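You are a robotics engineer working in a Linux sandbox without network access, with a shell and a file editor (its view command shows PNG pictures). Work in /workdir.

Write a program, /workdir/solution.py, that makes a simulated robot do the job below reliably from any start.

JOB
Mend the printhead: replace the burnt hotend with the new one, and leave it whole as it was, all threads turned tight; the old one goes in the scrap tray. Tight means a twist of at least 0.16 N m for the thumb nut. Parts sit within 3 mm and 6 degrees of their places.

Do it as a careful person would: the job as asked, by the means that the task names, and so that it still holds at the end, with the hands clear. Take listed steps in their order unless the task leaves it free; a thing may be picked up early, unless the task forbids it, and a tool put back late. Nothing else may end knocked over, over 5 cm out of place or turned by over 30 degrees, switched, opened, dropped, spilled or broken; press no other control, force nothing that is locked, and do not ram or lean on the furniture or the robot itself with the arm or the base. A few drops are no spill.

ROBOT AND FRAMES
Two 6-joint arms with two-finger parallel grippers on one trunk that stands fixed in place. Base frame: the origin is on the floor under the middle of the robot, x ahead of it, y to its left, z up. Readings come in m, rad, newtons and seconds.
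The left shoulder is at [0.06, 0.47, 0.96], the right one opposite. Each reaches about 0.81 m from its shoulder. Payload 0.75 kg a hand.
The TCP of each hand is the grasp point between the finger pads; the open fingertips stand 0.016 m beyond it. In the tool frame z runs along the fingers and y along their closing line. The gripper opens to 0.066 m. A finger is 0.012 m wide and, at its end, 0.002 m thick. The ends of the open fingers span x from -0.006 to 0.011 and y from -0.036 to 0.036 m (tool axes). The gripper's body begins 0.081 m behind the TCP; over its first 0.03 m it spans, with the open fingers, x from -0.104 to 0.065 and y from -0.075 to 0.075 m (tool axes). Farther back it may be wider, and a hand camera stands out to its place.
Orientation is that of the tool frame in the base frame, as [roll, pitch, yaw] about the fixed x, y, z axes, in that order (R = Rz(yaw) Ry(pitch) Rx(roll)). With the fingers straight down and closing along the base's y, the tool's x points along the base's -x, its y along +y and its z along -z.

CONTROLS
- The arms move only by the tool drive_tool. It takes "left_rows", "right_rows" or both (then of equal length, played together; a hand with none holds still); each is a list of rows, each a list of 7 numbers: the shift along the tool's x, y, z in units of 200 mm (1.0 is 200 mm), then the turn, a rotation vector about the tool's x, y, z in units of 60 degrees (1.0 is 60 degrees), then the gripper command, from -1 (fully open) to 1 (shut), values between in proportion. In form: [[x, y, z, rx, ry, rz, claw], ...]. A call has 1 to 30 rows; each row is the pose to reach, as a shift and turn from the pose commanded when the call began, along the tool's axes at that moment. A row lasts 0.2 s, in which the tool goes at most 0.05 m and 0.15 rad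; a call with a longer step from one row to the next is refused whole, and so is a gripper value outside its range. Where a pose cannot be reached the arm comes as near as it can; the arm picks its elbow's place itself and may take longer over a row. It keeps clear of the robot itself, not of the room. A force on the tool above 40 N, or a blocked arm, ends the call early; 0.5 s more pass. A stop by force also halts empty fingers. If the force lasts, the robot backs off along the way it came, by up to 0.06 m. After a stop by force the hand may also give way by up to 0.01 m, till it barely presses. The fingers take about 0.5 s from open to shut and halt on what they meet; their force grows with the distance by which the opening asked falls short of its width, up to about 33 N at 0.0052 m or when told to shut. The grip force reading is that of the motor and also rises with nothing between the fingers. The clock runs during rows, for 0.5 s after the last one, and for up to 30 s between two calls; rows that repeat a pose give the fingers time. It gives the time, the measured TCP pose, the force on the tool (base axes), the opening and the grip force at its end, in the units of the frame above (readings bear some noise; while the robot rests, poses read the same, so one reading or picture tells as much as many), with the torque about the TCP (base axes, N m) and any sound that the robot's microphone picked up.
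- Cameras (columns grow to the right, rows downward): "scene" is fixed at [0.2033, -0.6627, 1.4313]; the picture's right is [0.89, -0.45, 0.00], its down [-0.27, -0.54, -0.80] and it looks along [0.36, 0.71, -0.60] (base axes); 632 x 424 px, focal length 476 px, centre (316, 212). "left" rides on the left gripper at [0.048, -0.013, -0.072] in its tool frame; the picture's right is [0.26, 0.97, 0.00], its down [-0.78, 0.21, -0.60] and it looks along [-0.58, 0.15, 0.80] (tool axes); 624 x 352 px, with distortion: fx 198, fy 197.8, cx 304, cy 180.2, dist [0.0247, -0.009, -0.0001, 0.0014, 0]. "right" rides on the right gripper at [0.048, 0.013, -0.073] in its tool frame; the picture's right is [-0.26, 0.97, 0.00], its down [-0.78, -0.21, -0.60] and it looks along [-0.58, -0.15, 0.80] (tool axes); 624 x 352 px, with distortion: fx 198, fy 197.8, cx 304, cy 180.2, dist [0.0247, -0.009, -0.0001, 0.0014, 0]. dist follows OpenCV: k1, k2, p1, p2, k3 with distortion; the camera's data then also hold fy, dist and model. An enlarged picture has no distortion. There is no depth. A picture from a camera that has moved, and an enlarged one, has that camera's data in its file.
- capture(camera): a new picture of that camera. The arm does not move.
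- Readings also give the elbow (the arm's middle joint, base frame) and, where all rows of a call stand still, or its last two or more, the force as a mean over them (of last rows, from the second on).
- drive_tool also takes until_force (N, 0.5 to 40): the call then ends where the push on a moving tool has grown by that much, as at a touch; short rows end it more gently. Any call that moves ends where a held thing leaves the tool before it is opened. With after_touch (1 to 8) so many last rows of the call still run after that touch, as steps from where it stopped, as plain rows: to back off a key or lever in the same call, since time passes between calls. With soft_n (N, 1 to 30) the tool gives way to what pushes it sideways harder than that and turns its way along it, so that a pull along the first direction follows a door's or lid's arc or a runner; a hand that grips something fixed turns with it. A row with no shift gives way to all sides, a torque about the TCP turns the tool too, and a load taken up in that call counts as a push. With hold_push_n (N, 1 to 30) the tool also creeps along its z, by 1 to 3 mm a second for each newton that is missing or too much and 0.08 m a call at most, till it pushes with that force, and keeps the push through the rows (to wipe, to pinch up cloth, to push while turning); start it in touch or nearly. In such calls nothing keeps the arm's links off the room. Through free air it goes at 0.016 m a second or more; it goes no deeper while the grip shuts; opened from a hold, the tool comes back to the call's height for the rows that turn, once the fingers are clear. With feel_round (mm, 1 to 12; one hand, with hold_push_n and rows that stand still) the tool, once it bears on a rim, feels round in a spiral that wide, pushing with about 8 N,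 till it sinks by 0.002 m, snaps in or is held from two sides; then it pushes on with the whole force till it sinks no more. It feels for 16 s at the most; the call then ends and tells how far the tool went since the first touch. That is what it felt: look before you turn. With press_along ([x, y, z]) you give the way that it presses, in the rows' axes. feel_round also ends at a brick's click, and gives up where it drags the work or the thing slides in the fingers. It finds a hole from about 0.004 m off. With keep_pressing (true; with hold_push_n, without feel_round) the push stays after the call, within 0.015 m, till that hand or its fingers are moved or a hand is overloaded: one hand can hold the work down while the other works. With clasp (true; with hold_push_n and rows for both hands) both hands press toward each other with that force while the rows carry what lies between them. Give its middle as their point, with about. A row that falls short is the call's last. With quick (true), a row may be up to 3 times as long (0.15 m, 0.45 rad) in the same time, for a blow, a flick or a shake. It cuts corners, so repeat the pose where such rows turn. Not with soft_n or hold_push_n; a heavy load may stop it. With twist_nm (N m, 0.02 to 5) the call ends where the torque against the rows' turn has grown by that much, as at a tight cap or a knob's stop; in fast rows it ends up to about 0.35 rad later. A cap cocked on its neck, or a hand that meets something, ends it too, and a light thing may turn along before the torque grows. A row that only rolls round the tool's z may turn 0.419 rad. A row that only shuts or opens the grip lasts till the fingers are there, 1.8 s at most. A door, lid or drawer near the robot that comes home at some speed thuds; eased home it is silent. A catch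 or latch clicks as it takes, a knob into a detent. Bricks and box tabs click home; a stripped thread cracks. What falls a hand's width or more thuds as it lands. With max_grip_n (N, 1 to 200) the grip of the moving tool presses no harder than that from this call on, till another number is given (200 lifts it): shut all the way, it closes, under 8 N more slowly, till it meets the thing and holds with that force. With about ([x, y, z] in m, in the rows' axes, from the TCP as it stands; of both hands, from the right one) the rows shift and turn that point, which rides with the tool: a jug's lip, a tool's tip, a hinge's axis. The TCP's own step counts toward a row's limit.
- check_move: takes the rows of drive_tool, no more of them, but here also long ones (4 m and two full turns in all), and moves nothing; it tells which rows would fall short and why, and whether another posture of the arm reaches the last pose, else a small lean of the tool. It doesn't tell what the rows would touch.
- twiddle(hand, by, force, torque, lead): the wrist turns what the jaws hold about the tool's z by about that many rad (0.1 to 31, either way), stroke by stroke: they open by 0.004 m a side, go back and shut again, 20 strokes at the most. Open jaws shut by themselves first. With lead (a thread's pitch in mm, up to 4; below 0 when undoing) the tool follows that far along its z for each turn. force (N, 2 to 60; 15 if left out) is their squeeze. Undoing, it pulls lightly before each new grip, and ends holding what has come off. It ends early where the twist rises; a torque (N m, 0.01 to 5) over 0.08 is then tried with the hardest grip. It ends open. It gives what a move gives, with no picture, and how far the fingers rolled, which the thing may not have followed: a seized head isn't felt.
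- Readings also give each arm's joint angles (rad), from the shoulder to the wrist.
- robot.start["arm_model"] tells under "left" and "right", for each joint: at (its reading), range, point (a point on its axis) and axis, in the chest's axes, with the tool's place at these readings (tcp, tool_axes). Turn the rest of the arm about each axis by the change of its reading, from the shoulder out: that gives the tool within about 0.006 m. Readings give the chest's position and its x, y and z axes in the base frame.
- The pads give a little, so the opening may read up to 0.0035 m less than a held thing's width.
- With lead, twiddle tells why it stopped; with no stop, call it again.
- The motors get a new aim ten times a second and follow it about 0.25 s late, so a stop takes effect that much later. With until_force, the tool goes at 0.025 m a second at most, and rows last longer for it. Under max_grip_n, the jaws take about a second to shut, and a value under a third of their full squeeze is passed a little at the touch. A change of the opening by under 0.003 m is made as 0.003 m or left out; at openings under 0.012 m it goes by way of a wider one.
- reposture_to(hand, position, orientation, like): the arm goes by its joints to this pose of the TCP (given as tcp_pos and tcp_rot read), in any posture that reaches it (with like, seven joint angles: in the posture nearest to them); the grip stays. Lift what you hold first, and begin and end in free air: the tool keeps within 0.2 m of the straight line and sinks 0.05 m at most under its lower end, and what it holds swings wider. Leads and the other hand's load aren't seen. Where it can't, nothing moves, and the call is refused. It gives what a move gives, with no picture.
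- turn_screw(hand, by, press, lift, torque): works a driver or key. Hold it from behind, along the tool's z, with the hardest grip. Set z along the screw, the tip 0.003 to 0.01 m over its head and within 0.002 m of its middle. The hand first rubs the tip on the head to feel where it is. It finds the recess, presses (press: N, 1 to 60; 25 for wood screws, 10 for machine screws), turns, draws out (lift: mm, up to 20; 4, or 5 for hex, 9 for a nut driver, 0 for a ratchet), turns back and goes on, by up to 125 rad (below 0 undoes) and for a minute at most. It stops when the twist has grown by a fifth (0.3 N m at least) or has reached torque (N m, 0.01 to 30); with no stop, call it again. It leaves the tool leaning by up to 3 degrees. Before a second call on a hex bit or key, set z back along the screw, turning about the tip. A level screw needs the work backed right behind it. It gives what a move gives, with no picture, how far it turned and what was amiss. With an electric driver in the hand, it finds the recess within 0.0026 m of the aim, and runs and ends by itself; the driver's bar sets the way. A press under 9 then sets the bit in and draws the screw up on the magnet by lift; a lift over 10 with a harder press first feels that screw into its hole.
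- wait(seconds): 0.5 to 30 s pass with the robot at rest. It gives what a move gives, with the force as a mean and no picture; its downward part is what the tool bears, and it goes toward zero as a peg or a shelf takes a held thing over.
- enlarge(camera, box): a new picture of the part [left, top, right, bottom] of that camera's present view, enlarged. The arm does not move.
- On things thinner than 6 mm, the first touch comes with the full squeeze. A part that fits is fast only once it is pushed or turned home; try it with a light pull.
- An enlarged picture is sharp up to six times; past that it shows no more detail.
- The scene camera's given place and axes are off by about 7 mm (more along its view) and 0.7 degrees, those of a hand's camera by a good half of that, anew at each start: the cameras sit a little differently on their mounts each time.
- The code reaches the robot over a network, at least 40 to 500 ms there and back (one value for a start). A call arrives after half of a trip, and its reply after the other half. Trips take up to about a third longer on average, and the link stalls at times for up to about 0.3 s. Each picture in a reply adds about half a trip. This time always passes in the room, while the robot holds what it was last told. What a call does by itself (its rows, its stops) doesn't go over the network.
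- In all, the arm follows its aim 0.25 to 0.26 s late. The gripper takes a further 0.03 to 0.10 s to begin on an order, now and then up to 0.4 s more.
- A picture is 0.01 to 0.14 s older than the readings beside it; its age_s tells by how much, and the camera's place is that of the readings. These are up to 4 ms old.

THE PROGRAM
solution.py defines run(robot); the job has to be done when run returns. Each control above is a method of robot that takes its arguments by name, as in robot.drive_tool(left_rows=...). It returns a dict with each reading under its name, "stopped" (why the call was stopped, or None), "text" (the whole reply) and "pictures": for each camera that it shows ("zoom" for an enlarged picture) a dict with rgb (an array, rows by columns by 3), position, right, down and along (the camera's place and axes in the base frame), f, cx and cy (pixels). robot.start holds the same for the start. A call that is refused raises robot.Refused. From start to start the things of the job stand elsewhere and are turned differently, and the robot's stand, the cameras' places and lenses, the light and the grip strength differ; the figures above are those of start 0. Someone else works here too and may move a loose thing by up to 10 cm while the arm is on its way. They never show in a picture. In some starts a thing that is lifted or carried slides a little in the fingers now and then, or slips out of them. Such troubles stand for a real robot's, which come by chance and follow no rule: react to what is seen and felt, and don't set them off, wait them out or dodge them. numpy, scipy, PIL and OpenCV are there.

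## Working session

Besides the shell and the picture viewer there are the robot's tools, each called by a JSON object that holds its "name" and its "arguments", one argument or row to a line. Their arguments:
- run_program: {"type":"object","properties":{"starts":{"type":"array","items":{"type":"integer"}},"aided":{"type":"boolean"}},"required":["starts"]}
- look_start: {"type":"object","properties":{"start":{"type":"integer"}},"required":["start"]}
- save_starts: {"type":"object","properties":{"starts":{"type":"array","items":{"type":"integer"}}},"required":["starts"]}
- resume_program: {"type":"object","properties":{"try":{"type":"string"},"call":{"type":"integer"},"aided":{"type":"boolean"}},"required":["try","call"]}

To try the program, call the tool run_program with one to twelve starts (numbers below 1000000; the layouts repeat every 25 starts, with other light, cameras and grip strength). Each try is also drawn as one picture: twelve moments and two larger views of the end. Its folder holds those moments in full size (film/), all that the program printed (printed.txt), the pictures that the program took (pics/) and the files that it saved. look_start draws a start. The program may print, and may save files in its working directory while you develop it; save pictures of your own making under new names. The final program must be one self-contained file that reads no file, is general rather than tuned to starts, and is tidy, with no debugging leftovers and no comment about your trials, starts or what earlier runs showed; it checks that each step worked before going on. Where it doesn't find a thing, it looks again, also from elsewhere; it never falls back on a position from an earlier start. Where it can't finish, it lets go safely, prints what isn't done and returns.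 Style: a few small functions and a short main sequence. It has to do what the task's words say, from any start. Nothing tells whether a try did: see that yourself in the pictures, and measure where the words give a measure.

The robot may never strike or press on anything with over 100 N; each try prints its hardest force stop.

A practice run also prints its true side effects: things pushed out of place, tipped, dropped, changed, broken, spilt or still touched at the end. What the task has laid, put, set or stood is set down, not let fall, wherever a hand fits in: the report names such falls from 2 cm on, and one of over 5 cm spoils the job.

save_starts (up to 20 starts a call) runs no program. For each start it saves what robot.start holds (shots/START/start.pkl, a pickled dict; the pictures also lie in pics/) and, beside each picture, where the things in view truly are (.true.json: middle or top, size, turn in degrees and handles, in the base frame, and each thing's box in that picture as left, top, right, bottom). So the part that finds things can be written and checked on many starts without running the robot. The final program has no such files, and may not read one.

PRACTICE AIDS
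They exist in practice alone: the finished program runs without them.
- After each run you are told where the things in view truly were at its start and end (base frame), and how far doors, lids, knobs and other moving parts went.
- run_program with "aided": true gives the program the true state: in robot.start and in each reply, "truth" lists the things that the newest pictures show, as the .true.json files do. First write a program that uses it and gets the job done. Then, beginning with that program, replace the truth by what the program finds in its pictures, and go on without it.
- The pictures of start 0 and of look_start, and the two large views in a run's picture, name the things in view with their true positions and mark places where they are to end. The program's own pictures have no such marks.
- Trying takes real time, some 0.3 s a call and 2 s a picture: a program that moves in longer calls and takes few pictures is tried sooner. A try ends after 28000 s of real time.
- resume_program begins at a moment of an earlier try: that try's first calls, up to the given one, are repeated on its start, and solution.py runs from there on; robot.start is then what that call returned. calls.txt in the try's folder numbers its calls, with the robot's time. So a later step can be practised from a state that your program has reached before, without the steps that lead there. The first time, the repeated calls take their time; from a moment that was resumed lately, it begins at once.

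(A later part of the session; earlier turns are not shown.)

```bash
cd /workdir; cat src/bench.py src/parts.py
```

```text
# ---------------------------------------------------------------- what stands on the bench

class Mat:
    """The outline of the blue mat, as far as pictures have shown it."""

    def __init__(self):
        self.rim = np.zeros((0, 2), np.float32)

    def add(self, hand, picture, others):
        blue = max(picture.patches(COLOURS['blue'], others, picture.white), key=len, default=[])
        if len(blue) > 1500:
            points = hand.on_plane(picture, blue, MAT_TOP)[:, :2]
            points = points[norm(points - hand.camera[:2, 3]) < 0.3] / MM
            if len(points) > 1500:
                self.rim = cv2.convexHull(np.vstack([self.rim, points]).astype(np.float32))[:, 0]

    def depth(self, p):
        """How far inside the mat a place is; below 0 if outside."""
        return cv2.pointPolygonTest(self.rim, (p[0] / MM, p[1] / MM), True) * MM if len(self.rim) else -1

    def level(self, p):
        return MAT_TOP if self.depth(p) > 0 else BENCH


class Bench:
    """The things of the job, and how the hands' cameras find and follow them."""

    LIMITS = np.array([(0.39, -0.55), (0.76, 0.62)])
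    LOOKOUTS = {'left': [(0.53, 0.36), (0.44, 0.4), (0.5, 0.55), (0.55, 0.08), (0.44, 0.1)],
                'right': [(0.6, -0.3), (0.5, -0.02), (0.44, -0.25)]}
    GOOD = 0.7                                          # share of a thing's edges that a picture has to show

    def __init__(self, robot):
        self.belief, self.mat = Belief(), Mat()
        self.taken = []                                 # places at which something unforeseen was felt
        self.left, self.right = Hand(robot, 'left', self.belief), Hand(robot, 'right', self.belief)
        self.stand = Thing('stand', STAND, 'red', (53, 0, 56))
        self.tray = Thing('scrap tray', TRAY, 'red', (0, 0, 18), 2)
        self.nuts = [Thing('thumb nut', NUT, 'yellow', (0, 0, 9), 0, (*at, 75), 24, (0, 0, 4), 84, 180) for at in STUDS]
        self.guard = Thing('fan guard', GUARD, 'yellow', (0, 0, 7), 4, (0, 0, 67), 54, (0, 0, 2), 84, 100)
        self.fan = Thing('fan', FAN, 'dull', (0, 0, 10), 4, (0, 0, 52), 50, (0, 0, 5), 84, 100)
        self.clamp = Thing('clamp plate', CLAMP, 'orange', (0, 0, 7), 4, (0, 0, 44), 54, (0, 0, 2), 84, 100)
        self.duct = Thing('air duct', DUCT, 'teal', (0, 0, 22), 2, (-39, 0, 20), 52, (0, 0, 20), 27, 180)
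        self.old, self.new = (Thing(name, HOTEND, 'dull', (-6, 0, 16), 1, (0, 0, 20), 24, (3.5, 0, 18), 32, 45)
                              for name in ('burnt hotend', 'new hotend'))
        self.covers = [*self.nuts, self.guard, self.fan, self.clamp, self.duct]
        for part in [*self.covers, self.old]:
            part.on_stand = part.home
        self.things = [self.stand, self.tray, *self.covers, self.old, self.new]

    def carrier(self, thing):
        return thing if thing.on_stand is None else self.stand

    def where(self, thing):
        return self.belief[thing] if thing.on_stand is None else self.belief[self.stand] @ thing.on_stand

    def group(self, thing):
        riders = [t for t in self.things if thing is self.stand and t.on_stand is not None]
        return [(thing.model, pose())] + [(t.model, t.on_stand) for t in riders]

    def standing(self, *but):
        """Models and poses of what is known to stand on the bench."""
        return [(t.model, self.where(t)) for t in self.things
                if self.carrier(t).known and t not in but and self.carrier(t) not in but]

    def hiding(self, hand, *but):
        """What may hide a thing from this hand's camera."""
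        return hand.in_front() + [(model, inv(hand.camera) @ T, 0.8 * MM) for model, T in self.standing(*but)]

    def rivals(self, hand, thing):
        """What may hide a thing or be taken for it by its colour."""
        plain = thing.colour in ('dull', 'red')
        alike = [t for t in self.things if t is not thing and self.carrier(t).known and (plain or t.colour == thing.colour)]
        return hand.in_front() + [(t.model, inv(hand.camera) @ self.where(t), 0) for t in alike if self.carrier(t) is not thing]

    def leans_on_stand(self, part):
        stand = [(model, self.belief[self.stand] @ A) for model, A in self.group(self.stand)]
        return touching([(part.model, self.where(part))], stand, 5 * MM)

    def astray(self, part):
        """Whether a part was lost sight of at the stand."""
        lost = part.seat and not part.known and part.on_stand is None and part not in (self.left.held, self.right.held)
        return lost and part in self.belief.value and norm((self.belief[part] - self.belief[self.stand])[:2, 3]) < 0.14

    def note(self, thing, T, shift, turn, level=True):
        """Enter a thing as lying at about this pose; if it lies level, its height and tilt are sure."""
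        sure = np.array([shift, shift, 0.15]), np.array([0.05, 0.05, turn])
        self.belief.set(thing, T, spread(*sure) if level else spread(shift, turn))
        thing.known, thing.on_stand = True, None

    def lose(self, thing, T):
        """Enter a thing as no longer known; it was last at about T."""
        self.note(thing, T, 30, 10)
        thing.known = False

    def nudged(self, thing, shift=0.7, turn=0.5):
        self.belief.loosen(self.carrier(thing), spread(np.array([shift, shift, 0]), np.array([0, 0, turn])))

    # ------------------------------------------------------------ looking

    def match(self, hand, picture, thing, start=None):
        """Fit the thing to the picture and, if it fits, learn from that."""
        T = self.belief[thing]
        effects, prior = hand.effects(T, thing), inv(hand.camera) @ T
        others = self.hiding(hand, thing)
        if thing is self.stand and any(map(self.astray, self.things)):
            others.append((HEAP, prior, 0))
        T, cov, match = picture.locate(self.group(thing), prior, self.belief.link(effects)[1], others, start)
        if match > self.GOOD:
            self.belief.learn(effects, gap(prior, T), cov)
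        return match > self.GOOD

    def look(self, hand, thing):
        """Refine a thing's pose from a close picture, and give that. If the thing is not there, it is lost."""
        thing = self.carrier(thing)
        picture = hand.photo(np.vstack([apply(self.belief[thing] @ A, m.corners) for m, A in self.group(thing)]))
        for shift in (3, 8, 0):
            if self.match(hand, picture, thing):
                return picture
            self.nudged(thing, shift, shift)
        thing.known = False
        raise Trouble(f'the {thing.name} is not where it was')

    def revisit(self, hand, thing, distance, turn=0.0):
        """Go and look at a thing from this distance."""
        self.face(hand, apply(self.belief[thing], (0, 0, thing.height / 2)), distance, turn)
        return self.look(hand, thing)

    def inspect(self, hand, picture, part, near, cov):
        """A part's pose on the stand, sought about the given one; None if it is not there."""
        stand = inv(hand.camera) @ self.belief[self.stand]
        R = both(stand[:3, :3])
        T, _, match = picture.locate([(part.model, pose())], stand @ near, R @ cov @ R.T, self.hiding(hand, part))
        return inv(stand) @ T if match > self.GOOD and self.coloured(hand, picture, part, T) else None

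    def coloured(self, hand, picture, thing, T):
        """Whether a part of one colour, fitted at T, shows that colour just inside its edges."""
        i = picture.visible(thing.model, T, self.hiding(hand, thing))[0]
        X = thing.model.points[i[thing.model.owner[i] >= 0]]
        inward = (0, 0, thing.height / 2) - X
        X = apply(T, X + 3 * MM * inward / norm(inward)[:, None])
        return thing not in self.covers or len(X) > 0 and picture.share(COLOURS[thing.colour], X, hand.lens.white) > 0.42

    def best_of(self, hand, picture, thing, guesses, cov):
        """The best match to the picture, and its pose, from rough guesses of a thing's pose in the room."""
        to_camera, group, others = inv(hand.camera), self.group(thing), self.hiding(hand, thing)
        R = both(to_camera[:3, :3])
        cov = R @ cov @ R.T
        hits = [(*hit, to_camera @ T) for T in guesses for hit in picture.search(group, to_camera @ T, cov, others, 2400, 2)]
        best = 0, None
        for _, hit, guess in sorted(hits, key=lambda h: -h[0])[:8]:
            T, _, match = picture.fit(group, hit, guess, cov, others)
            if match > best[0] and self.credible(hand, picture, thing, T):
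                best = match, hand.camera @ T
        return best

    def credible(self, hand, picture, thing, T):
        """Whether a thing fitted at T is within the picture, mostly unhidden, and not sunk into anything."""
        seen, bare = (len(picture.showing(self.group(thing), T, others)[0]) for others in (self.hiding(hand, thing), ()))
        corners = apply(T, thing.model.corners)
        return (seen > bare / 2 and np.all(np.abs(picture.project(corners) / picture.size - 0.5) < 0.52)
                and apply(hand.camera, corners)[:, 2].min() > BENCH - 15 * MM and self.coloured(hand, picture, thing, T)
                and not touching([(thing.model, hand.camera @ T)], self.standing(thing), -4 * MM))

    def tumbles(self, hand, picture, thing, spot):
        """Poses, tilted any way, in which the thing would look like the patch of its colour at this spot."""
        seen = apply(inv(hand.camera), spot)
        patches = [px for px in picture.patches(COLOURS[thing.colour], self.rivals(hand, thing), hand.lens.white) if len(px) > 300]
        if not patches:
            return []
        px = min(patches, key=lambda px: norm(px.mean(0) - picture.project(seen)))
        spin = 180 / thing.turns if thing.turns else 0
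        angles = np.random.default_rng(0).uniform((-180, 0, -spin), (180, thing.tumble, spin), (3000, 3))
        turns = Rotation.from_euler('ZYZ', angles, degrees=True)
        places, misfit = picture.likenesses(thing.model, px, hand.camera[:3, :3].T @ turns.as_matrix(), seen[2])
        places = apply(hand.camera, places)
        foot = places[:, 2] + (turns.as_matrix()[:, 2] @ thing.model.corners.T).min(1)
        misfit += np.abs(foot - np.clip(foot, self.mat.level(spot) - 10 * MM, spot[2] + 12 * MM))
        picks = []
        for k in np.argsort(misfit)[:600]:
            if len(picks) < 16 and all((turns[k] * turns[j].inv()).magnitude() > 20 * DEG for j in picks):
                picks.append(k)
        return [pose(places[k], turns[k].as_matrix()) for k in picks]

    def right_side(self, hand, picture, thing, T, match):
        """Pose T or the same turned over, which has the same outline: a nut then shows its collar, the fan no label."""
        over = T @ pose((0, 0, 16 * MM if thing.model is NUT else thing.height), rot((np.pi, 0, 0)))
        if thing.model is NUT:
            other, over = self.best_of(hand, picture, thing, [over], spread(1, 2))
            return over if other > match - 0.12 else T
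        front, back = sorted((T, over), key=lambda A: -apply(inv(A), hand.camera[:3, 3])[2])
        label = apply(inv(hand.camera) @ front, circle(5, 14.2) * MM)
        return front if picture.share(COLOURS['white'], label, hand.lens.white) > 0.25 else back

    def recognise(self, hand, thing, spot, *hints):
        """Try whether the patch of colour at this spot belongs to the thing, standing or tumbled."""
        reach = 1.2 * thing.radius + norm(thing.patch[:2]) * MM
        picture = hand.photo(spot + reach * np.vstack([np.eye(3), -np.eye(3)]) * (1, 1, 0.5))
        last = self.belief.value.get(thing, pose())
        half = 180 / thing.turns if thing.turns else 1
        guesses = [planar(*spot, yaw_of(last) + a) @ pose(-np.array(thing.patch) * MM) for a in np.arange(-half, half, 15) * DEG]
        cov = spread(np.array([5, 5, 6]), np.array([2.5, 2.5, 8 if thing.turns else 0.1]))
        match, T = self.best_of(hand, picture, thing, hints or guesses, cov)
        if thing.tumble and thing in self.belief.value and match < 0.95:
            tumbled = self.best_of(hand, picture, thing, self.tumbles(hand, picture, thing, spot), spread(np.array([3, 3, 6]), 6))
            if tumbled[0] > match + 0.03:
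                match, T = tumbled[0], thing.alike(tumbled[1], last)
        if match < 0.8:
            return False
        if thing.model is NUT and T[2, 2] > 0.8 or thing.model is FAN:
            T = thing.alike(self.right_side(hand, picture, thing, T, match), last)
        level = not thing.tumble or T[2, 2] > np.cos(5 * DEG) and T[2, 3] < MAT_TOP + 12 * MM
        self.note(thing, planar(*T[:2, 3], self.mat.level(T[:2, 3]), yaw_of(T)) if level else T, 30, 10, level)
        thing.known = self.match(hand, picture, thing, inv(hand.camera) @ T)
        return thing.known

    def spot_at(self, hand, picture, px, thing):
        """Where the thing's patch is, if it shows at this pixel and the thing lies on what is under it."""
        lift = thing.patch[2] * MM
        floor = self.mat.level(hand.on_plane(picture, px, BENCH + lift))
        spots = np.array([hand.on_plane(picture, px, floor + lift + z * MM) for z in range(0, 90, 3)])
        borne = np.arange(len(spots)) == 0
        for model, T in self.standing(thing):
            borne |= model.hides(100 * T[2, :3], apply(inv(T), spots - (0, 0, lift)))
        return spots[borne][-1]

    def survey(self, hand, thing):
        """Spots on the bench that have the thing's colour and could be it."""
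        picture, spots = hand.photo(), []
        self.mat.add(hand, picture, self.hiding(hand, thing))
        colours = [thing.colour] + ['shiny'] * (thing.model is HOTEND)
        for px in (px for colour in colours for px in picture.patches(COLOURS[colour], self.rivals(hand, thing), picture.white)):
            spot = self.spot_at(hand, picture, px.mean(0), thing)
            size = np.sqrt(len(px)) * apply(inv(hand.camera), spot)[2] / picture.f[0]
            inside = np.all((spot[:2] > self.LIMITS[0] - 0.02) & (spot[:2] < self.LIMITS[1]))
            if inside and 0.01 < size < 3 * thing.radius and all(norm(spot - other) > 6 * MM for other in spots):
                spots.append(spot)
        return spots

    def rummage(self, hand, part, turn):
        """Seek a part on the stand by its edges: in its seat, or else near where it was lost."""
        picture = self.revisit(hand, self.stand, 0.2, turn)
        part.on_stand = self.inspect(hand, picture, part, part.home, spread(np.array([1, 1, 4]), 3))
        if part.on_stand is not None:
            return True
        last, patch = self.belief[part], np.array(part.patch) * MM
        grid = np.mgrid[-54:55:12, -54:55:12, 60:61].reshape(3, -1).T * MM + (*last[:2, 3], BENCH)
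        spots = [self.spot_at(hand, picture, px, part) for px in picture.project(apply(inv(hand.camera), grid))]
        guesses = [planar(*spot, yaw_of(last)) @ pose(-patch) for spot in spots if spot[2] > MAT_TOP + patch[2]]
        match, T = self.best_of(hand, picture, part, guesses, spread(6, np.array([10, 10, 10 if part.turns else 0.1])))
        return match > self.GOOD and self.recognise(hand, part, apply(T, patch), T)

    def find(self, hand, thing, first=0):
        """Search for a thing, first where it was last, then all over this hand's part of the bench."""
        places = [self.belief[thing][:2, 3]] if thing in self.belief.value else []
        places += self.LOOKOUTS[hand.side][first:] + self.LOOKOUTS[hand.side][:first]
        for turn in (0, 0.8, -0.8):
            if hand is self.left and self.astray(thing) and self.rummage(hand, thing, turn):
                return
            for place in places:
                if self.face(hand, np.r_[place, BENCH], 0.32, turn):
                    for spot in sorted(self.survey(hand, thing), key=lambda p: norm(p[:2] - places[0]))[:4]:
                        if self.recognise(hand, thing, spot):
                            return
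        raise Trouble(f'the {thing.name} is nowhere to be seen')

    # ------------------------------------------------------------ free ways and places

    def travel(self, hand, T):
        """Go to T, or to a safe height over it: first up, then across what stands in the way, then down."""
        things = np.vstack([np.zeros((1, 3))] + [apply(A, model.points[::5]) for model, A in self.standing()])
        solids = hand.shape(pose()) + ([(hand.held.model, hand.grip)] if hand.held else hand.fingers(hand.asked))
        own = np.vstack([apply(A, model.points[::8]) for model, A in solids])

        def lack(A, floor=MAT_TOP):
            X = apply(A, own)
            tops = things[:, 2] - 2 * np.maximum(0, cdist(X[:, :2], things[:, :2]) - 0.015)
            return (np.maximum(tops.max(1), floor) + 10 * MM - X[:, 2]).max()

        def dodge(A):
            return raised(off_wall(A), max(0, lack(off_wall(A))))

        start, way = hand.tool, gap(hand.tool, T)
        floor = MAT_TOP + 20 * MM * (norm(way[:2]) > 0.02)
        height = max(A[2, 3] + lack(A, floor) for A in (moved(start, way * t) for t in np.linspace(0, 1, 20)))
        corners = [raised(A, height - A[2, 3]) for A in (start, dodge(T)) if A[2, 3] < height - 2 * MM]
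        hand.move(*(A for A in corners if hand.joints_for(A) is not None), dodge(T),
                  pace=0.02 if hand.held else 0.035, dodge=dodge)

    def face(self, hand, point, distance, turn=0.0):
        """Take the hand to where its camera has a free view of the point. False if there is no such place."""
        way = np.subtract(point, hand.shoulder)
        for tilt in np.arange(0, 60, 10) * DEG:
            R = pointing(np.arctan2(way[1], way[0]) + turn, tilt)
            T = off_wall(pose(point - R @ (hand.given_mount[:3, 3] + np.array([-0.2, 0, 0.98]) * distance), R))
            if hand.reaches(T):
                self.travel(hand, T)
                return True
        return False

    def fits(self, hand, tool, thing, margin, *but):
        """Whether the hand, opened for the thing, can stand at this pose."""
        shape = hand.shape(tool, span(thing))
        palm, *tips = (min(apply(T, model.corners), key=lambda p: p[2]) for model, T in shape)
        return (palm[2] > (MAT_TOP if self.mat.depth(palm) > -0.06 else BENCH) + 4 * MM
                and all(tip[2] > self.mat.level(tool[:2, 3]) - 2.5 * MM for tip in tips)
                and apply(tool, BULK)[:, 1].max() < WALL and hand.reaches(tool) and hand.reaches(raised(tool, 0.04))
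                and not touching(shape, self.standing(self.carrier(thing), *but), margin))

    def is_taken(self, p):
        return any(norm(p - place) < 0.09 for place in self.taken)

    def free_places(self, thing, near, attitudes):
        """Level, free places for the thing near the left arm, the nearest first."""
        low, high = self.LIMITS + np.array([[1], [-1]]) * (thing.radius + 0.03)
        grid = np.mgrid[low[0]:high[0]:0.01, low[1]:high[1]:0.01].reshape(2, -1).T
        for p in grid[np.argsort(norm(grid - near))]:
            if (norm(p - self.left.shoulder[:2]) < 0.61 and abs(self.mat.depth(p)) > thing.radius + 0.012
                    and not self.is_taken(p)):
                for R in attitudes:
                    T = pose((*p, self.mat.level(p) - (thing.model.corners @ R[2]).min()), R)
                    if not touching([(thing.model, T)], self.standing(thing), 22 * MM):
                        yield T


# ---------------------------------------------------------------- the things of the job

BENCH = 0.74                                    # height of the bench top
MAT_TOP = BENCH + 8 * MM
WALL = 0.625                                    # the hands keep to this side of the wall at the bench's left end
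STUDS = [(20, 20), (-20, -20)]                  # on the stand, mm; x runs from the duct to the extruder
HOLES = STUDS + [(20, -20), (-20, 20)]
TIP = 16 * MM                                   # the fingertips stand this far beyond the TCP
PAD = 3 * MM                                    # and their middle this far along the tool's x
PITCH, THREAD = 0.8 * MM, 4.8 * MM              # of the studs; a nut is free this far over its seat
SWING = 2.8                                     # on a nut, the wrist rolls from this angle to its opposite
TWIST = 0.27                                    # N m read at the wrist, friction included, for a tight nut
RAKE = 30 * MM                                  # how far a thing is dragged at a time
HOOK = 58 * MM                                  # the opening with which the stand is dragged
HANDOVER = np.array([0.46, 0.06])               # both hands reach the bench about here
ANY_WAY = rot(np.outer(np.arange(0, 360, 20) * DEG, (0, 0, 1)))


def finger(side):
    blade = [(x, side * y, z) for z, xs, ys in [(16, (-1.85, 8.1), (0, 1.65)), (-39, (-21.55, 18.9), (5.4, 26.15))]
             for x in xs for y in ys]
    model = Model([np.array(blade)], shades=[slab(56, 26, 1, -66, -33, (0, side * 18), n=2)])
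    model.crease[:] = False
    model.length *= model.points[:, 2] > -0.024
    return model


def plate(width, height, *loops):
    holes = [circle(2.75, height, at, 12) for at in HOLES]
    return Model([slab(width, width, 5.1, 0, height)], holes + [circle(r, z, n=40) for r, z in loops])


def bracket(u, v):
    """The two walls, each with a lead-in, of one corner of the hotend's cradle."""
    section = [(0, 20), (3.1, 20), (0, 30), (1.1, 32), (3.1, 32)]
    return [np.array([(u * a, v * (12.4 + d), z) for a in (9, 17.5) for d, z in section]),
            np.array([(u * (14.4 + d), v * b, z) for b in (8.5, 12.4) for d, z in section])]


def lying(solid):
    """Lays a solid of the hotend along its axis."""
    return solid[:, [2, 0, 1]] + (0, 0, 12)


FINGERS = {side: finger(side) for side in (1, -1)}
STAND = Model(
    [slab(159.8, 99.9, 8.1, 4.5, 18, (10, 0), top=4), slab(135.5, 67.3, 4.7, 18, 20, (12, 0)),
     slab(42, 42, 5.2, 20, 46.2, (53, 0), n=2)]
    + [slab(41.7, 12.6, 3.5, 46.2, 56.2, (53, v), top=2, n=3) for v in (14.5, -14.5)]
    + [rod(r, z0, z1, at, 12) for at in STUDS for r, z0, z1 in [(4.8, 20, 44), (2.5, 44, 84)]]
    + [rod(3, 20, 26.8, (-39, v), 12) for v in (19.75, -19.75)]
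    + [wall for u in (1, -1) for v in (1, -1) for wall in bracket(u, v)],
    [circle(3.2, 56.2, (53 + u, v), 10) for u in (16.1, -16.1) for v in (16.1, -16.1)])
NUT = Model([rod(12, 3, 13), rod(6, 0, 3, n=16)], [circle(2.75, 13, n=12)], pitch=1.0, rough=0.45)
GUARD = plate(54, 8, (21.9, 8))
FAN = plate(49.9, 15, (8.9, 14.2))
CLAMP = plate(53.9, 8, (10.45, 8))
DUCT = Model([slab(17.7, 51.9, 2.6, 24.1, 31, top=2.1, n=3)]
             + [slab(18, 12.5, 0.05, 0, 23.5, (0, v), n=2) for v in (19.65, -19.65)])
HOTEND = Model(
    [lying(slab(23.4, 23.4, 0.05, u - 0.95, u + 0.95, n=2)) for u in np.arange(-3, 4) * 4.33]
    + [lying(rod(r, u0, u1, n=16)) for r, u0, u1 in [(7, 14, 17), (5, 17, 22), (7, 22, 26), (2.6, -20, -14)]]
    + [lying(slab(19.8, 20, 1.1, -30.9, -20, n=2))], shades=[lying(rod(4, -40, 14, n=8))])
TRAY = Model([slab(106, 96, 9.6, 3, 30)], [outline(100, 90, 6.6, 30)], hollow=True,
             shades=[slab(*size, 1, 0, 30, side * np.array(at), n=2)
                     for side in (1, -1) for size, at in [((3, 96), (51.5, 0)), ((106, 3), (0, 46.5))]])
HEAP = Model([slab(140, 64, 1, 20, 70, (10, 0), n=2)])          # where a fallen part may lie on the stand
PALM = Model([slab(170, 150, 20, -130, -81, (-20, 0), n=3), slab(34, 60, 5, -100, -60, (48, 0), n=2)], pitch=2.5)
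BULK = np.vstack([slab(170, 150, 40, -170, -81, (-20, 0)), rod(50, -250, -170)]) * MM       # of hand and wrist

COLOURS = {                                     # from a pixel's share of white, and how it stands out
    'red': lambda r, g, b, odd: (r > 2.8 * g) & (r > 2.4 * b) & (r > 0.15),
    'orange': lambda r, g, b, odd: (r > 1.8 * b) & (g > 1.2 * b) & (r > 0.25) & (g < 0.65 * r),
    'yellow': lambda r, g, b, odd: (r > 1.8 * b) & (g > 1.2 * b) & (r > 0.25) & (g > 0.65 * r),
    'teal': lambda r, g, b, odd: (g > 1.9 * r) & (g > 0.87 * b) & (g > 0.15),
    'blue': lambda r, g, b, odd: (b > 1.45 * r) & (b > 1.15 * g) & (b > 0.2),
    'white': lambda r, g, b, odd: b > 0.5,
    'dull': lambda r, g, b, odd: (odd > 0.2) & (b < 1.45 * r) & (r < 1.8 * b) & (r < 0.6),
    'shiny': lambda r, g, b, odd: (cv2.medianBlur(np.uint8(odd > 0.17), 7) > 0) & (r < 1.8 * b),
}


@dataclass(eq=False)
class Thing:
    name: str
    model: Model
    colour: str                 # of the patch by which it is spotted
    patch: tuple                # middle of that patch, mm
    turns: int = 1              # how many times it looks the same in a full turn; 0 if round
    seat: tuple = None          # its place on the stand, mm
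    width: float = 0            # between the fingers, mm
    hold: tuple = None          # where the fingertips go, mm
    rise: float = 0             # height over the bench, mm, at which its foot is free of the stand's guides
    tumble: float = 0           # up to this tilt, in degrees, it can be told how it lies
    on_stand: np.ndarray = None     # its pose on the stand while it is there
    known: bool = False         # whether its pose on the bench is known

    @property
    def home(self):
        return pose(np.array(self.seat) * MM)

    @property
    def height(self):
        return self.model.corners[:, 2].max()

    @property
    def radius(self):
        return norm(self.model.corners[:, :2]).max()

    def alike(self, T, last):
        """Of the poses that look like T, the nearest to the last one; if round, the one with x uppermost."""
        count = self.turns or 72
        poses = [T @ planar(0, 0, 0, 2 * np.pi * k / count) for k in range(count)]
        return max(poses, key=lambda A: np.sum(A[:3, :3] * last[:3, :3]) if self.turns else A[2, 0])
```

```bash
cd /workdir; cat src/hand.py src/est.py
```

```text
# ---------------------------------------------------------------- moving a hand

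class Trouble(Exception):
    """A step did not work."""


class Stopped(Trouble):
    """The controller ended a move early."""


def pointing(azimuth, tilt=0.0):
    """Tool axes with the fingers down, leaning by tilt towards the azimuth in which the camera looks."""
    return rot((0, 0, azimuth)) @ rot((0, -tilt, 0)) @ np.diag([-1.0, 1, -1])


def off_wall(T):
    """Tool pose T, shifted as far as it takes to keep the hand off the wall."""
    return pose((0, min(0, WALL - apply(T, BULK)[:, 1].max()), 0)) @ T


class Hand:
    """One arm with its gripper and camera. Poses are true ones, as far as the belief knows them."""

    WORKING = np.array([0, 0.65, 1.25, 0, 1.2, 0])      # a posture for work on the bench
    PLAY = np.array([3.5, 21, 7, 4, 6, 5]) * 1e-3      # a moving joint trails its aim by this much, rad
    SAG = np.array([0, -15, 4, 0, -3, 0]) * 1e-3
    WANDER = 2.5e-3                                     # joint error that changes with posture, rad
    LEAST = np.array([-9, -9, 0.33, -9, 0.08, -9])      # keeps elbow and wrist from going straight
    SLACK = np.array([10, 2, 15, 60, 14, 20]) * 1e-2    # a plan keeps this far from the joints' ends
    STIFFNESS = np.array([175, 175, 175, 45, 45, 45])   # N m per rad
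    HOVER = 0.01                                        # rad of the shoulder joint, about 5 mm
    STROKE = 0.066

    def __init__(self, robot, side, belief):
        self.robot, self.side, self.belief = robot, side, belief
        self.chain = Chain(robot.start['arm_model'][side], np.array(robot.start['chest position']))
        self.shoulder = self.chain.point[0]
        self.offset, self.wander, self.mount = [(side, k) for k in ('offset', 'wander', 'mount')]
        camera = robot.start['pictures'][side]
        self.lens = Picture(camera)
        self.q, self.claw, self.held, self.held_at, self.snapped = self.chain.q0, -1.0, None, None, False
        self.skew = np.zeros(6)                         # from the tool's pose as read to that in the pictures' data
        J = self.chain.forward(self.WORKING)[1][:3] / (4 * MM)      # joint errors turn the tool, but hardly shift it
        belief.set(self.offset, np.zeros(6), np.linalg.inv(J.T @ J + np.diag(np.repeat([0.03, 0.05], 3) ** -2)))
        belief.set(self.wander, np.zeros(6), np.eye(6) * self.WANDER ** 2)
        self.read(robot.start)
        self.given_mount = inv(self.chain.forward(self.q)[0]) @ self.lens.given
        belief.set(self.mount, self.given_mount, spread(6, 0.4))
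        self.sag, self.play, self.aim = self.SAG.copy(), self.PLAY.copy(), self.q.copy()

    def read(self, reply):
        self.reply = reply
        self.snapped |= 'snap' in reply.get('text', '')
        self.opening = reply[self.side + '_opening']
        self.reading = pose(reply[self.side + '_tcp_pos'], Rotation.from_euler('xyz', reply[self.side + '_tcp_rot']).as_matrix())
        self.note(moved(self.reading, self.skew), np.array(reply[self.side + '_joint angles'])[self.chain.index])

    def note(self, reading, near):
        q = self.chain.inverse(reading, near)
        q = near if q is None else q
        travel = np.abs(q - self.q)
        keep = np.exp(-travel / 0.1)
        self.belief.value[self.wander] = self.belief[self.wander] * keep
        self.belief.fade(self.wander, keep, np.diag(self.WANDER ** 2 * (1 - keep ** 2) + 6e-4 ** 2))
        self.belief.loosen(self.offset, np.diag(travel * [1, 1, 1, 1, 1, 0.02]) * 3e-3 ** 2)
        self.q = q

    @property
    def error(self):
        return self.belief[self.offset] + self.belief[self.wander]

    @property
    def tool(self):
        return self.chain.forward(self.q + self.error)[0]

    @property
    def camera(self):
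        return self.tool @ self.belief[self.mount]

    @property
    def grip(self):
        """Pose of the held thing in the tool's frame."""
        return self.belief[self.mount] @ self.held_at

    @property
    def asked(self):
        """The opening that the fingers are told to take."""
        return (1 - self.claw) / 2 * self.STROKE

    @property
    def load(self):
        return self.tool @ self.grip

    def joints_for(self, T, slack=0.0):
        """Motor angles, elbow up and within their ranges, that put the tool at T; else None."""
        wrist = apply(T, (0, 0, -0.2)) - self.chain.point[1]
        if norm(wrist) > 0.605:
            return None
        q = np.r_[np.arctan2(wrist[1], wrist[0]) * self.chain.axis[0, 2], self.WORKING[1:]]
        q[5] = rotvec(self.chain.forward(q)[0][:3, :3].T @ T[:3, :3])[2] * self.roll_sense
        q = self.chain.inverse(T, q)
        if q is None:
            return None
        if np.sin(q[4]) < 0:
            q = q * [1, 1, 1, 1, -1, 1] + [0, 0, 0, np.pi, 0, np.pi]
        q = (q - self.error + np.pi) % (2 * np.pi) - np.pi
        low, high = self.chain.limits.T
        return q if np.all((q > np.maximum(low, self.LEAST) + slack) & (q < high - 0.005 - slack)) else None

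    def reaches(self, T):
        return self.joints_for(T, self.SLACK) is not None

    @property
    def roll_sense(self):
        return np.sign(self.chain.axis[5] @ self.chain.tool[:3, 2])

    def send(self, aims, **options):
        """Drive through a list of joint aims, in steps that the controller allows."""
        path, last = [], self.chain.forward(self.aim)[0]
        aims = np.minimum(aims, self.chain.limits[:, 1] - 0.01)
        for a, b in zip([self.aim, *aims], aims):
            T = self.chain.forward(b)[0]
            d = gap(last, T)
            n = int(max(norm(d[:3]) / 0.045, norm(d[3:]) / 0.14)) + 1
            path += [a + (b - a) * k / n for k in range(1, n + 1)]
            last = T
        while path:
            origin, rows = inv(self.chain.forward(self.aim)[0]), []
            for q in path[:30]:
                D = origin @ self.chain.forward(q)[0]
                if rows and (np.abs(q - self.aim).max() > 2.6):
                    break
                rows.append([*map(float, D[:3, 3] / 0.2), *map(float, rotvec(D[:3, :3]) / (60 * DEG)), self.claw])
            self.aim, path = path[len(rows) - 1], path[len(rows):]
            self.drive(rows, **options)

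    def drive(self, rows, **options):
        try:
            self.read(self.robot.drive_tool(**{self.side + '_rows': rows}, **options))
        except self.robot.Refused as refusal:
            self.aim = self.q.copy()
            raise Trouble(refusal) from None
        stopped = self.reply['stopped'] or ('out of reach' in self.reply['text'] and 'out of reach')
        if stopped:
            self.aim = self.q.copy()
            raise Stopped(stopped)

    def roll(self, to, step=0.41, **options):
        """Set the fingers, then turn the last joint alone to this angle."""
        turn, arm = (to - self.aim[5]) * self.roll_sense, self.aim[:5]
        self.aim = np.r_[arm, to]
        try:
            self.drive([[0, 0, 0, 0, 0, float(a / (60 * DEG)), self.claw]
                        for a in np.linspace(0, turn, int(abs(turn) / step) + 2)], **options)
        finally:
            self.aim = np.r_[arm, self.aim[5]]

    def follow(self, joints, free=True):
        """Run through motor angles, taking up each joint's play on the way and easing it at the end."""
        at, ways, way = self.q.copy(), [], np.zeros(6)
        for q in joints:
            go = np.abs(q - at) > 3e-4
            way, at = np.where(go, np.sign(q - at), way), np.where(go, q, at)
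            ways.append(way)
        aims = [q + self.sag + w * self.play for q, w in zip([self.q, *joints], [ways[0], *ways])]
        start = self.q
        self.send(aims + [aims[-1]] * 2 + [joints[-1] + self.sag])
        if free:
            short = np.clip(joints[-1] - self.q, -0.015, 0.015) * np.abs(way)
            far = np.abs(joints[-1] - start) > 0.05
            self.sag += short * np.where(far, 0.5, 0.25)
            self.play = np.clip(self.play + 0.12 * short * way, 0.4 * self.PLAY, 1.4 * self.PLAY)

    def move(self, *targets, pace=0.03, free=True, dodge=lambda T: T):
        """Take the tool along straight lines through the targets, pace metres a row; dodge may bend the way."""
        joints, q0, T0 = [], self.q, self.tool
        for T in targets:
            q1 = self.joints_for(T)
            if q1 is None:
                raise Trouble(f'the {self.side} hand cannot reach {np.round(T[:3, 3], 3)}')
            d = gap(T0, T)
            n = int(max(norm(d[:3]) / pace, norm(d[3:]) / 0.13, abs(q1[5] - q0[5]) / 0.13)) + 1
            for t in np.arange(1, n + 1) / n:
                q = q0 + (q1 - q0) * t + self.error
                on_line = pose(T0[:3, 3] + d[:3] * t, self.chain.forward(q)[0][:3, :3])
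                line = self.chain.inverse(dodge(on_line) if norm(d[:2]) > 5 * MM or norm(d[3:]) > 0.1 else on_line, q)
                joints.append((q if line is None else line) - self.error)
            q0, T0 = q1, T
        self.follow(joints, free)

    def steps_to(self, T, point):
        """Joint steps that take a point of the tool to where it is in T, and how each joint shifts that point.

        The jerky wrist joints rest if they can."""
        q = self.joints_for(T)
        step = np.zeros(6) if q is None else q - self.q
        step[3:] *= np.abs(step[3:]) > (0.015, 0.02, 0.007)
        F, J = self.chain.forward(self.q + self.error)
        J = (lever(F[:3, :3] @ point) @ J)[:3]
        step[:3] = np.linalg.solve(J[:, :3], apply(T, point) - apply(F, point) - J[:, 3:] @ step[3:])
        return step, J

    def trim(self, T, within):
        """Correct small misses of T at the fingertips; the longer that takes, the more is let pass."""
        for count in range(9):
            step, J = self.steps_to(T, (0, 0, TIP))
            if norm(J @ step * [1, 1, 0.5]) < within + 0.25 * MM * count and (count > 2 or not step[3:].any()):
                return
            self.follow([self.q + step])

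    def line_up(self, T, point):
        """Hover so that a dip of the shoulder joint alone takes a point of the tool to where it is in T."""
        for count in range(11):
            step, J = self.steps_to(T, point)
            step[1] = 0 if self.HOVER / 2 < step[1] < 2.5 * self.HOVER else step[1] - self.HOVER
            sideways = norm((J - np.outer(J[:, 1], J[2] / J[2, 1])).T) * np.abs(step)
            if norm(sideways) < (0.5 + 0.06 * count) * MM and not step[1] and not step[3:].any():
                return True
            step[:3] *= (sideways[:3] > 0.25 * MM) | (np.arange(3) == 1)
            self.follow([self.q + step])
        return False

    def dip(self, T, point, depth):
        """Lower the point this far below its place in T, by the shoulder joint alone; gives how deep it got."""
        step, J = self.steps_to(T, point)
        rest, down = self.aim, np.eye(6)[1]
        start = self.q[1] + self.sag[1] + self.play[1] - rest[1]
        self.send([rest + down * (start + (step[1] - depth / J[2, 1]) * t) for t in (0, 0.35, 0.7, 1, 1)])
        return (apply(T, point) - apply(self.tool, point))[2]

    def bearing(self, force):
        """What has to be added to the aims for the tool to bear straight down with this force."""
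        return -force * self.chain.forward(self.q)[1][2] / self.STIFFNESS

    def jiggle(self):
        """Bear down lightly and wobble, so that a part that has caught on its guides slips in."""
        base = self.q + self.sag + self.bearing(5) + (0, self.play[1] + 0.006, 0, 0, 0, 0)
        phase = np.arange(16) * 2 * np.pi / 5
        wobble = np.c_[6 * np.sin(phase), 0 * phase, 9 * np.cos(phase), 0 * phase, 0 * phase, 20 * np.sin(1.5 * phase)]
        self.send([*(base + wobble * 1e-3), base])

    def press(self, force):
        """Bear straight down with about this force, then ease off."""
        self.send([self.q + self.sag + self.bearing(force * share) for share in (0.3, 0.6, 0.8, 1, 1, 1, 1, 0.4, 0, 0)])

    def spread_to(self, width):
        """The fingers go to this opening with the next move."""
        self.claw, self.held = float(1 - 2 * min(width, self.STROKE) / self.STROKE), None

    def open(self, width=STROKE):
        self.spread_to(width)
        self.send([self.aim] * 2)

    def shut(self, force=30):
        self.claw = 1.0
        self.send([self.aim] * 2, max_grip_n=force)

    def hold(self, thing, grasp):
        """Note that the thing is now between the fingers; grasp is the tool's pose in its frame."""
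        self.held, self.held_at = thing, inv(grasp @ self.belief[self.mount])

    def grips(self, thing):
        return (thing.width - 5) * MM < self.opening < self.STROKE - 4 * MM

    def shape(self, T, opening=None):
        """The hand's solids with the tool at T."""
        return [(PALM, T)] + [(model, T @ A) for model, A in self.fingers(opening)]

    def rise(self, dz, pace=0.015):
        self.move(raised(self.tool, dz), pace=pace, free=False)

    # ------------------------------------------------------------ its camera

    def photo(self, points=None, margin=12):
        """A picture enlarged round these points of the room, or the whole view."""
        size = self.lens.size
        low, high = np.zeros(2), size
        if points is not None:
            px = np.clip(self.lens.project(apply(inv(self.camera), points)), 0, size)
            low, high = px.min(0) - margin, px.max(0) + margin
        span = size * np.clip(((high - low) / size).max(), 0.22, 1)
        corner = np.clip((low + high - span) / 2, 0, size - span)
        box = [int(v) for v in np.r_[corner, corner + span]]
        picture = Picture(self.robot.enlarge(camera=self.side, box=box)['pictures']['zoom'])
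        tool = picture.given @ inv(self.given_mount)
        self.skew += 0.35 * (gap(self.reading, tool) - self.skew)
        self.note(tool, self.q)
        return picture

    def fingers(self, opening=None):
        return [(model, pose((0, side * (opening or self.opening) / 2, 0))) for side, model in FINGERS.items()]

    def on_plane(self, picture, px, z):
        """Where the rays through these pixels meet the height z."""
        C = self.camera
        rays = picture.ray(px) @ C[:3, :3].T
        return C[:3, 3] + rays * (z - C[2, 3]) / np.minimum(rays[..., 2:], -0.05)

    def in_front(self, load=True):
        """The fingers, and what they hold, as things that hide others from the camera."""
        parts = self.fingers() + ([(self.held.model, self.grip)] if self.held and load else [])
        return [(model, inv(self.belief[self.mount]) @ A, 0.8 * MM) for model, A in parts]

    def effects(self, T, key=None):
        """How the belief's entries shift pose T in the camera's frame; without key, T rides on the tool."""
        F, J = self.chain.forward(self.q + self.error)
        C = self.camera
        to_camera = both(C[:3, :3].T)
        effects = {self.mount: -to_camera @ lever(T[:3, 3] - C[:3, 3]) @ both(F[:3, :3])}
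        if key is not None:
            arm = -to_camera @ lever(T[:3, 3] - F[:3, 3]) @ J
            effects.update({key: to_camera, self.offset: arm, self.wander: arm})
        return effects

    def calibrate(self):
        """Find where the camera sits on the hand, from the outline of the fingertips."""
        picture = self.photo(apply(self.tool, [(8, 40, 16), (8, -40, 16), (-10, 0, -10)] * np.array(MM)), 30)
        effects, prior = self.effects(self.tool), inv(self.belief[self.mount])
        rough = max((picture.fit(self.fingers(), pose(shift) @ prior, prior, spread(100, 0.4), (), 48)
                     for shift in itertools.product(*np.outer((5, 5, 12), (0, MM, -MM)))), key=lambda fit: fit[2])
        T, cov, match = picture.locate(self.fingers(), prior, self.belief.link(effects)[1], start=rough[0])
        if match > 0.9:
            self.belief.learn(effects, gap(prior, T), cov)
        return match > 0.9

    def check_load(self):
        """Measure how the held thing sits in the fingers."""
        if not self.grips(self.held):
            raise Trouble(f'the {self.held.name} has slipped out')
        model = self.held.model
        picture = self.photo(apply(self.load, model.corners), 18)
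        R = both(self.belief[self.mount][:3, :3].T)
        fits = []
        for shift, turn in [((1.5, 0.4, 1), (0.7, 2, 0.7)), ((5, 1, 4), (2, 10, 2)), ((5, 3, 4), (10, 12, 12))]:
            cov = R @ spread(np.array(shift), np.array(turn)) @ R.T
            T, _, match = picture.locate([(model, pose())], self.held_at, cov, self.in_front(load=False))
            fits.append((match - 0.07 * len(fits), match, T))
            if match > 0.85:
                break
        _, match, T = max(fits, key=lambda fit: fit[0])
        if match > 0.7:
            self.held_at = T


# ---------------------------------------------------------------- where things are

def spread(shift, turn):
    """Covariance of a pose from standard deviations in mm and degrees, one value or three of each."""
    return np.diag(np.r_[np.ones(3) * shift * MM, np.ones(3) * turn * DEG] ** 2)


def both(R):
    return np.kron(np.eye(2), R)


def lever(r):
    """Carries a small shift and turn over to a point r away."""
    L = np.eye(6)
    L[:3, 3:] = np.cross(r, np.eye(3))
    return L


class Belief:
    """One Kalman filter over the arms' joint errors, the camera mounts and the poses of things."""

    def __init__(self):
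        self.value, self.slot, self.cov = {}, {}, np.zeros((0, 0))

    def __getitem__(self, key):
        return self.value[key]

    def set(self, key, value, cov):
        if key not in self.slot:
            self.slot[key] = slice(len(self.cov), len(self.cov) + 6)
            self.cov = np.pad(self.cov, (0, 6))
        self.value[key] = value
        self.fade(key, np.zeros(6), cov)

    def fade(self, key, keep, cov):
        s = self.slot[key]
        self.cov[s] *= keep[:, None]
        self.cov[:, s] *= keep
        self.cov[s, s] += cov

    def loosen(self, key, cov):
        self.fade(key, np.ones(6), cov)

    def link(self, effects):
        """Sensitivity matrix and covariance of a pose that depends on the given entries."""
        A = np.zeros((6, len(self.cov)))
        for key, effect in effects.items():
            A[:, self.slot[key]] = effect
        return A, A @ self.cov @ A.T + spread(0.02, 0.01)

    def learn(self, effects, change, after):
        A, before = self.link(effects)
        K = self.cov @ A.T @ np.linalg.inv(before)
        self.cov -= K @ (before - after) @ K.T
        self.cov = (self.cov + self.cov.T) / 2
        for key, s in self.slot.items():
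            v, d = self.value[key], K[s] @ change
            self.value[key] = moved(v, d) if v.ndim == 2 else v + d


class Chain:
    """Kinematics of one arm."""

    def __init__(self, model, chest):
        i = [k for k, (low, high) in enumerate(model['range']) if high > low]
        self.index = i
        self.q0, self.limits = np.array(model['at'])[i], np.array(model['range'])[i]
        self.point = np.array(model['point'])[i] + chest
        self.axis = np.array(model['axis'])[i] / norm(np.array(model['axis'])[i])[:, None]
        self.tool = pose(np.add(model['tcp'], chest), Rotation.from_matrix(np.transpose(model['tool_axes'])).as_matrix())

    def forward(self, q):
        """Tool pose and Jacobian."""
        M, points, axes = np.eye(4), [], []
        for p, a, R in zip(self.point, self.axis, rot(self.axis * (q - self.q0)[:, None])):
            points.append(apply(M, p))
            axes.append(M[:3, :3] @ a)
            M = M @ pose(p - R @ p, R)
        T = M @ self.tool
        return T, np.c_[np.cross(axes, T[:3, 3] - points), axes].T

    def inverse(self, T, q):
        """Joints near q that give pose T, or None."""
        for _ in range(40):
            F, J = self.forward(q)
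            e = gap(F, T)
            if norm(e) < 1e-6:
                return q
            step = np.linalg.solve(J.T @ J + 1e-6 * np.eye(6), J.T @ e)
            q = q + step * min(1, 0.4 / np.abs(step).max())
        return None
```

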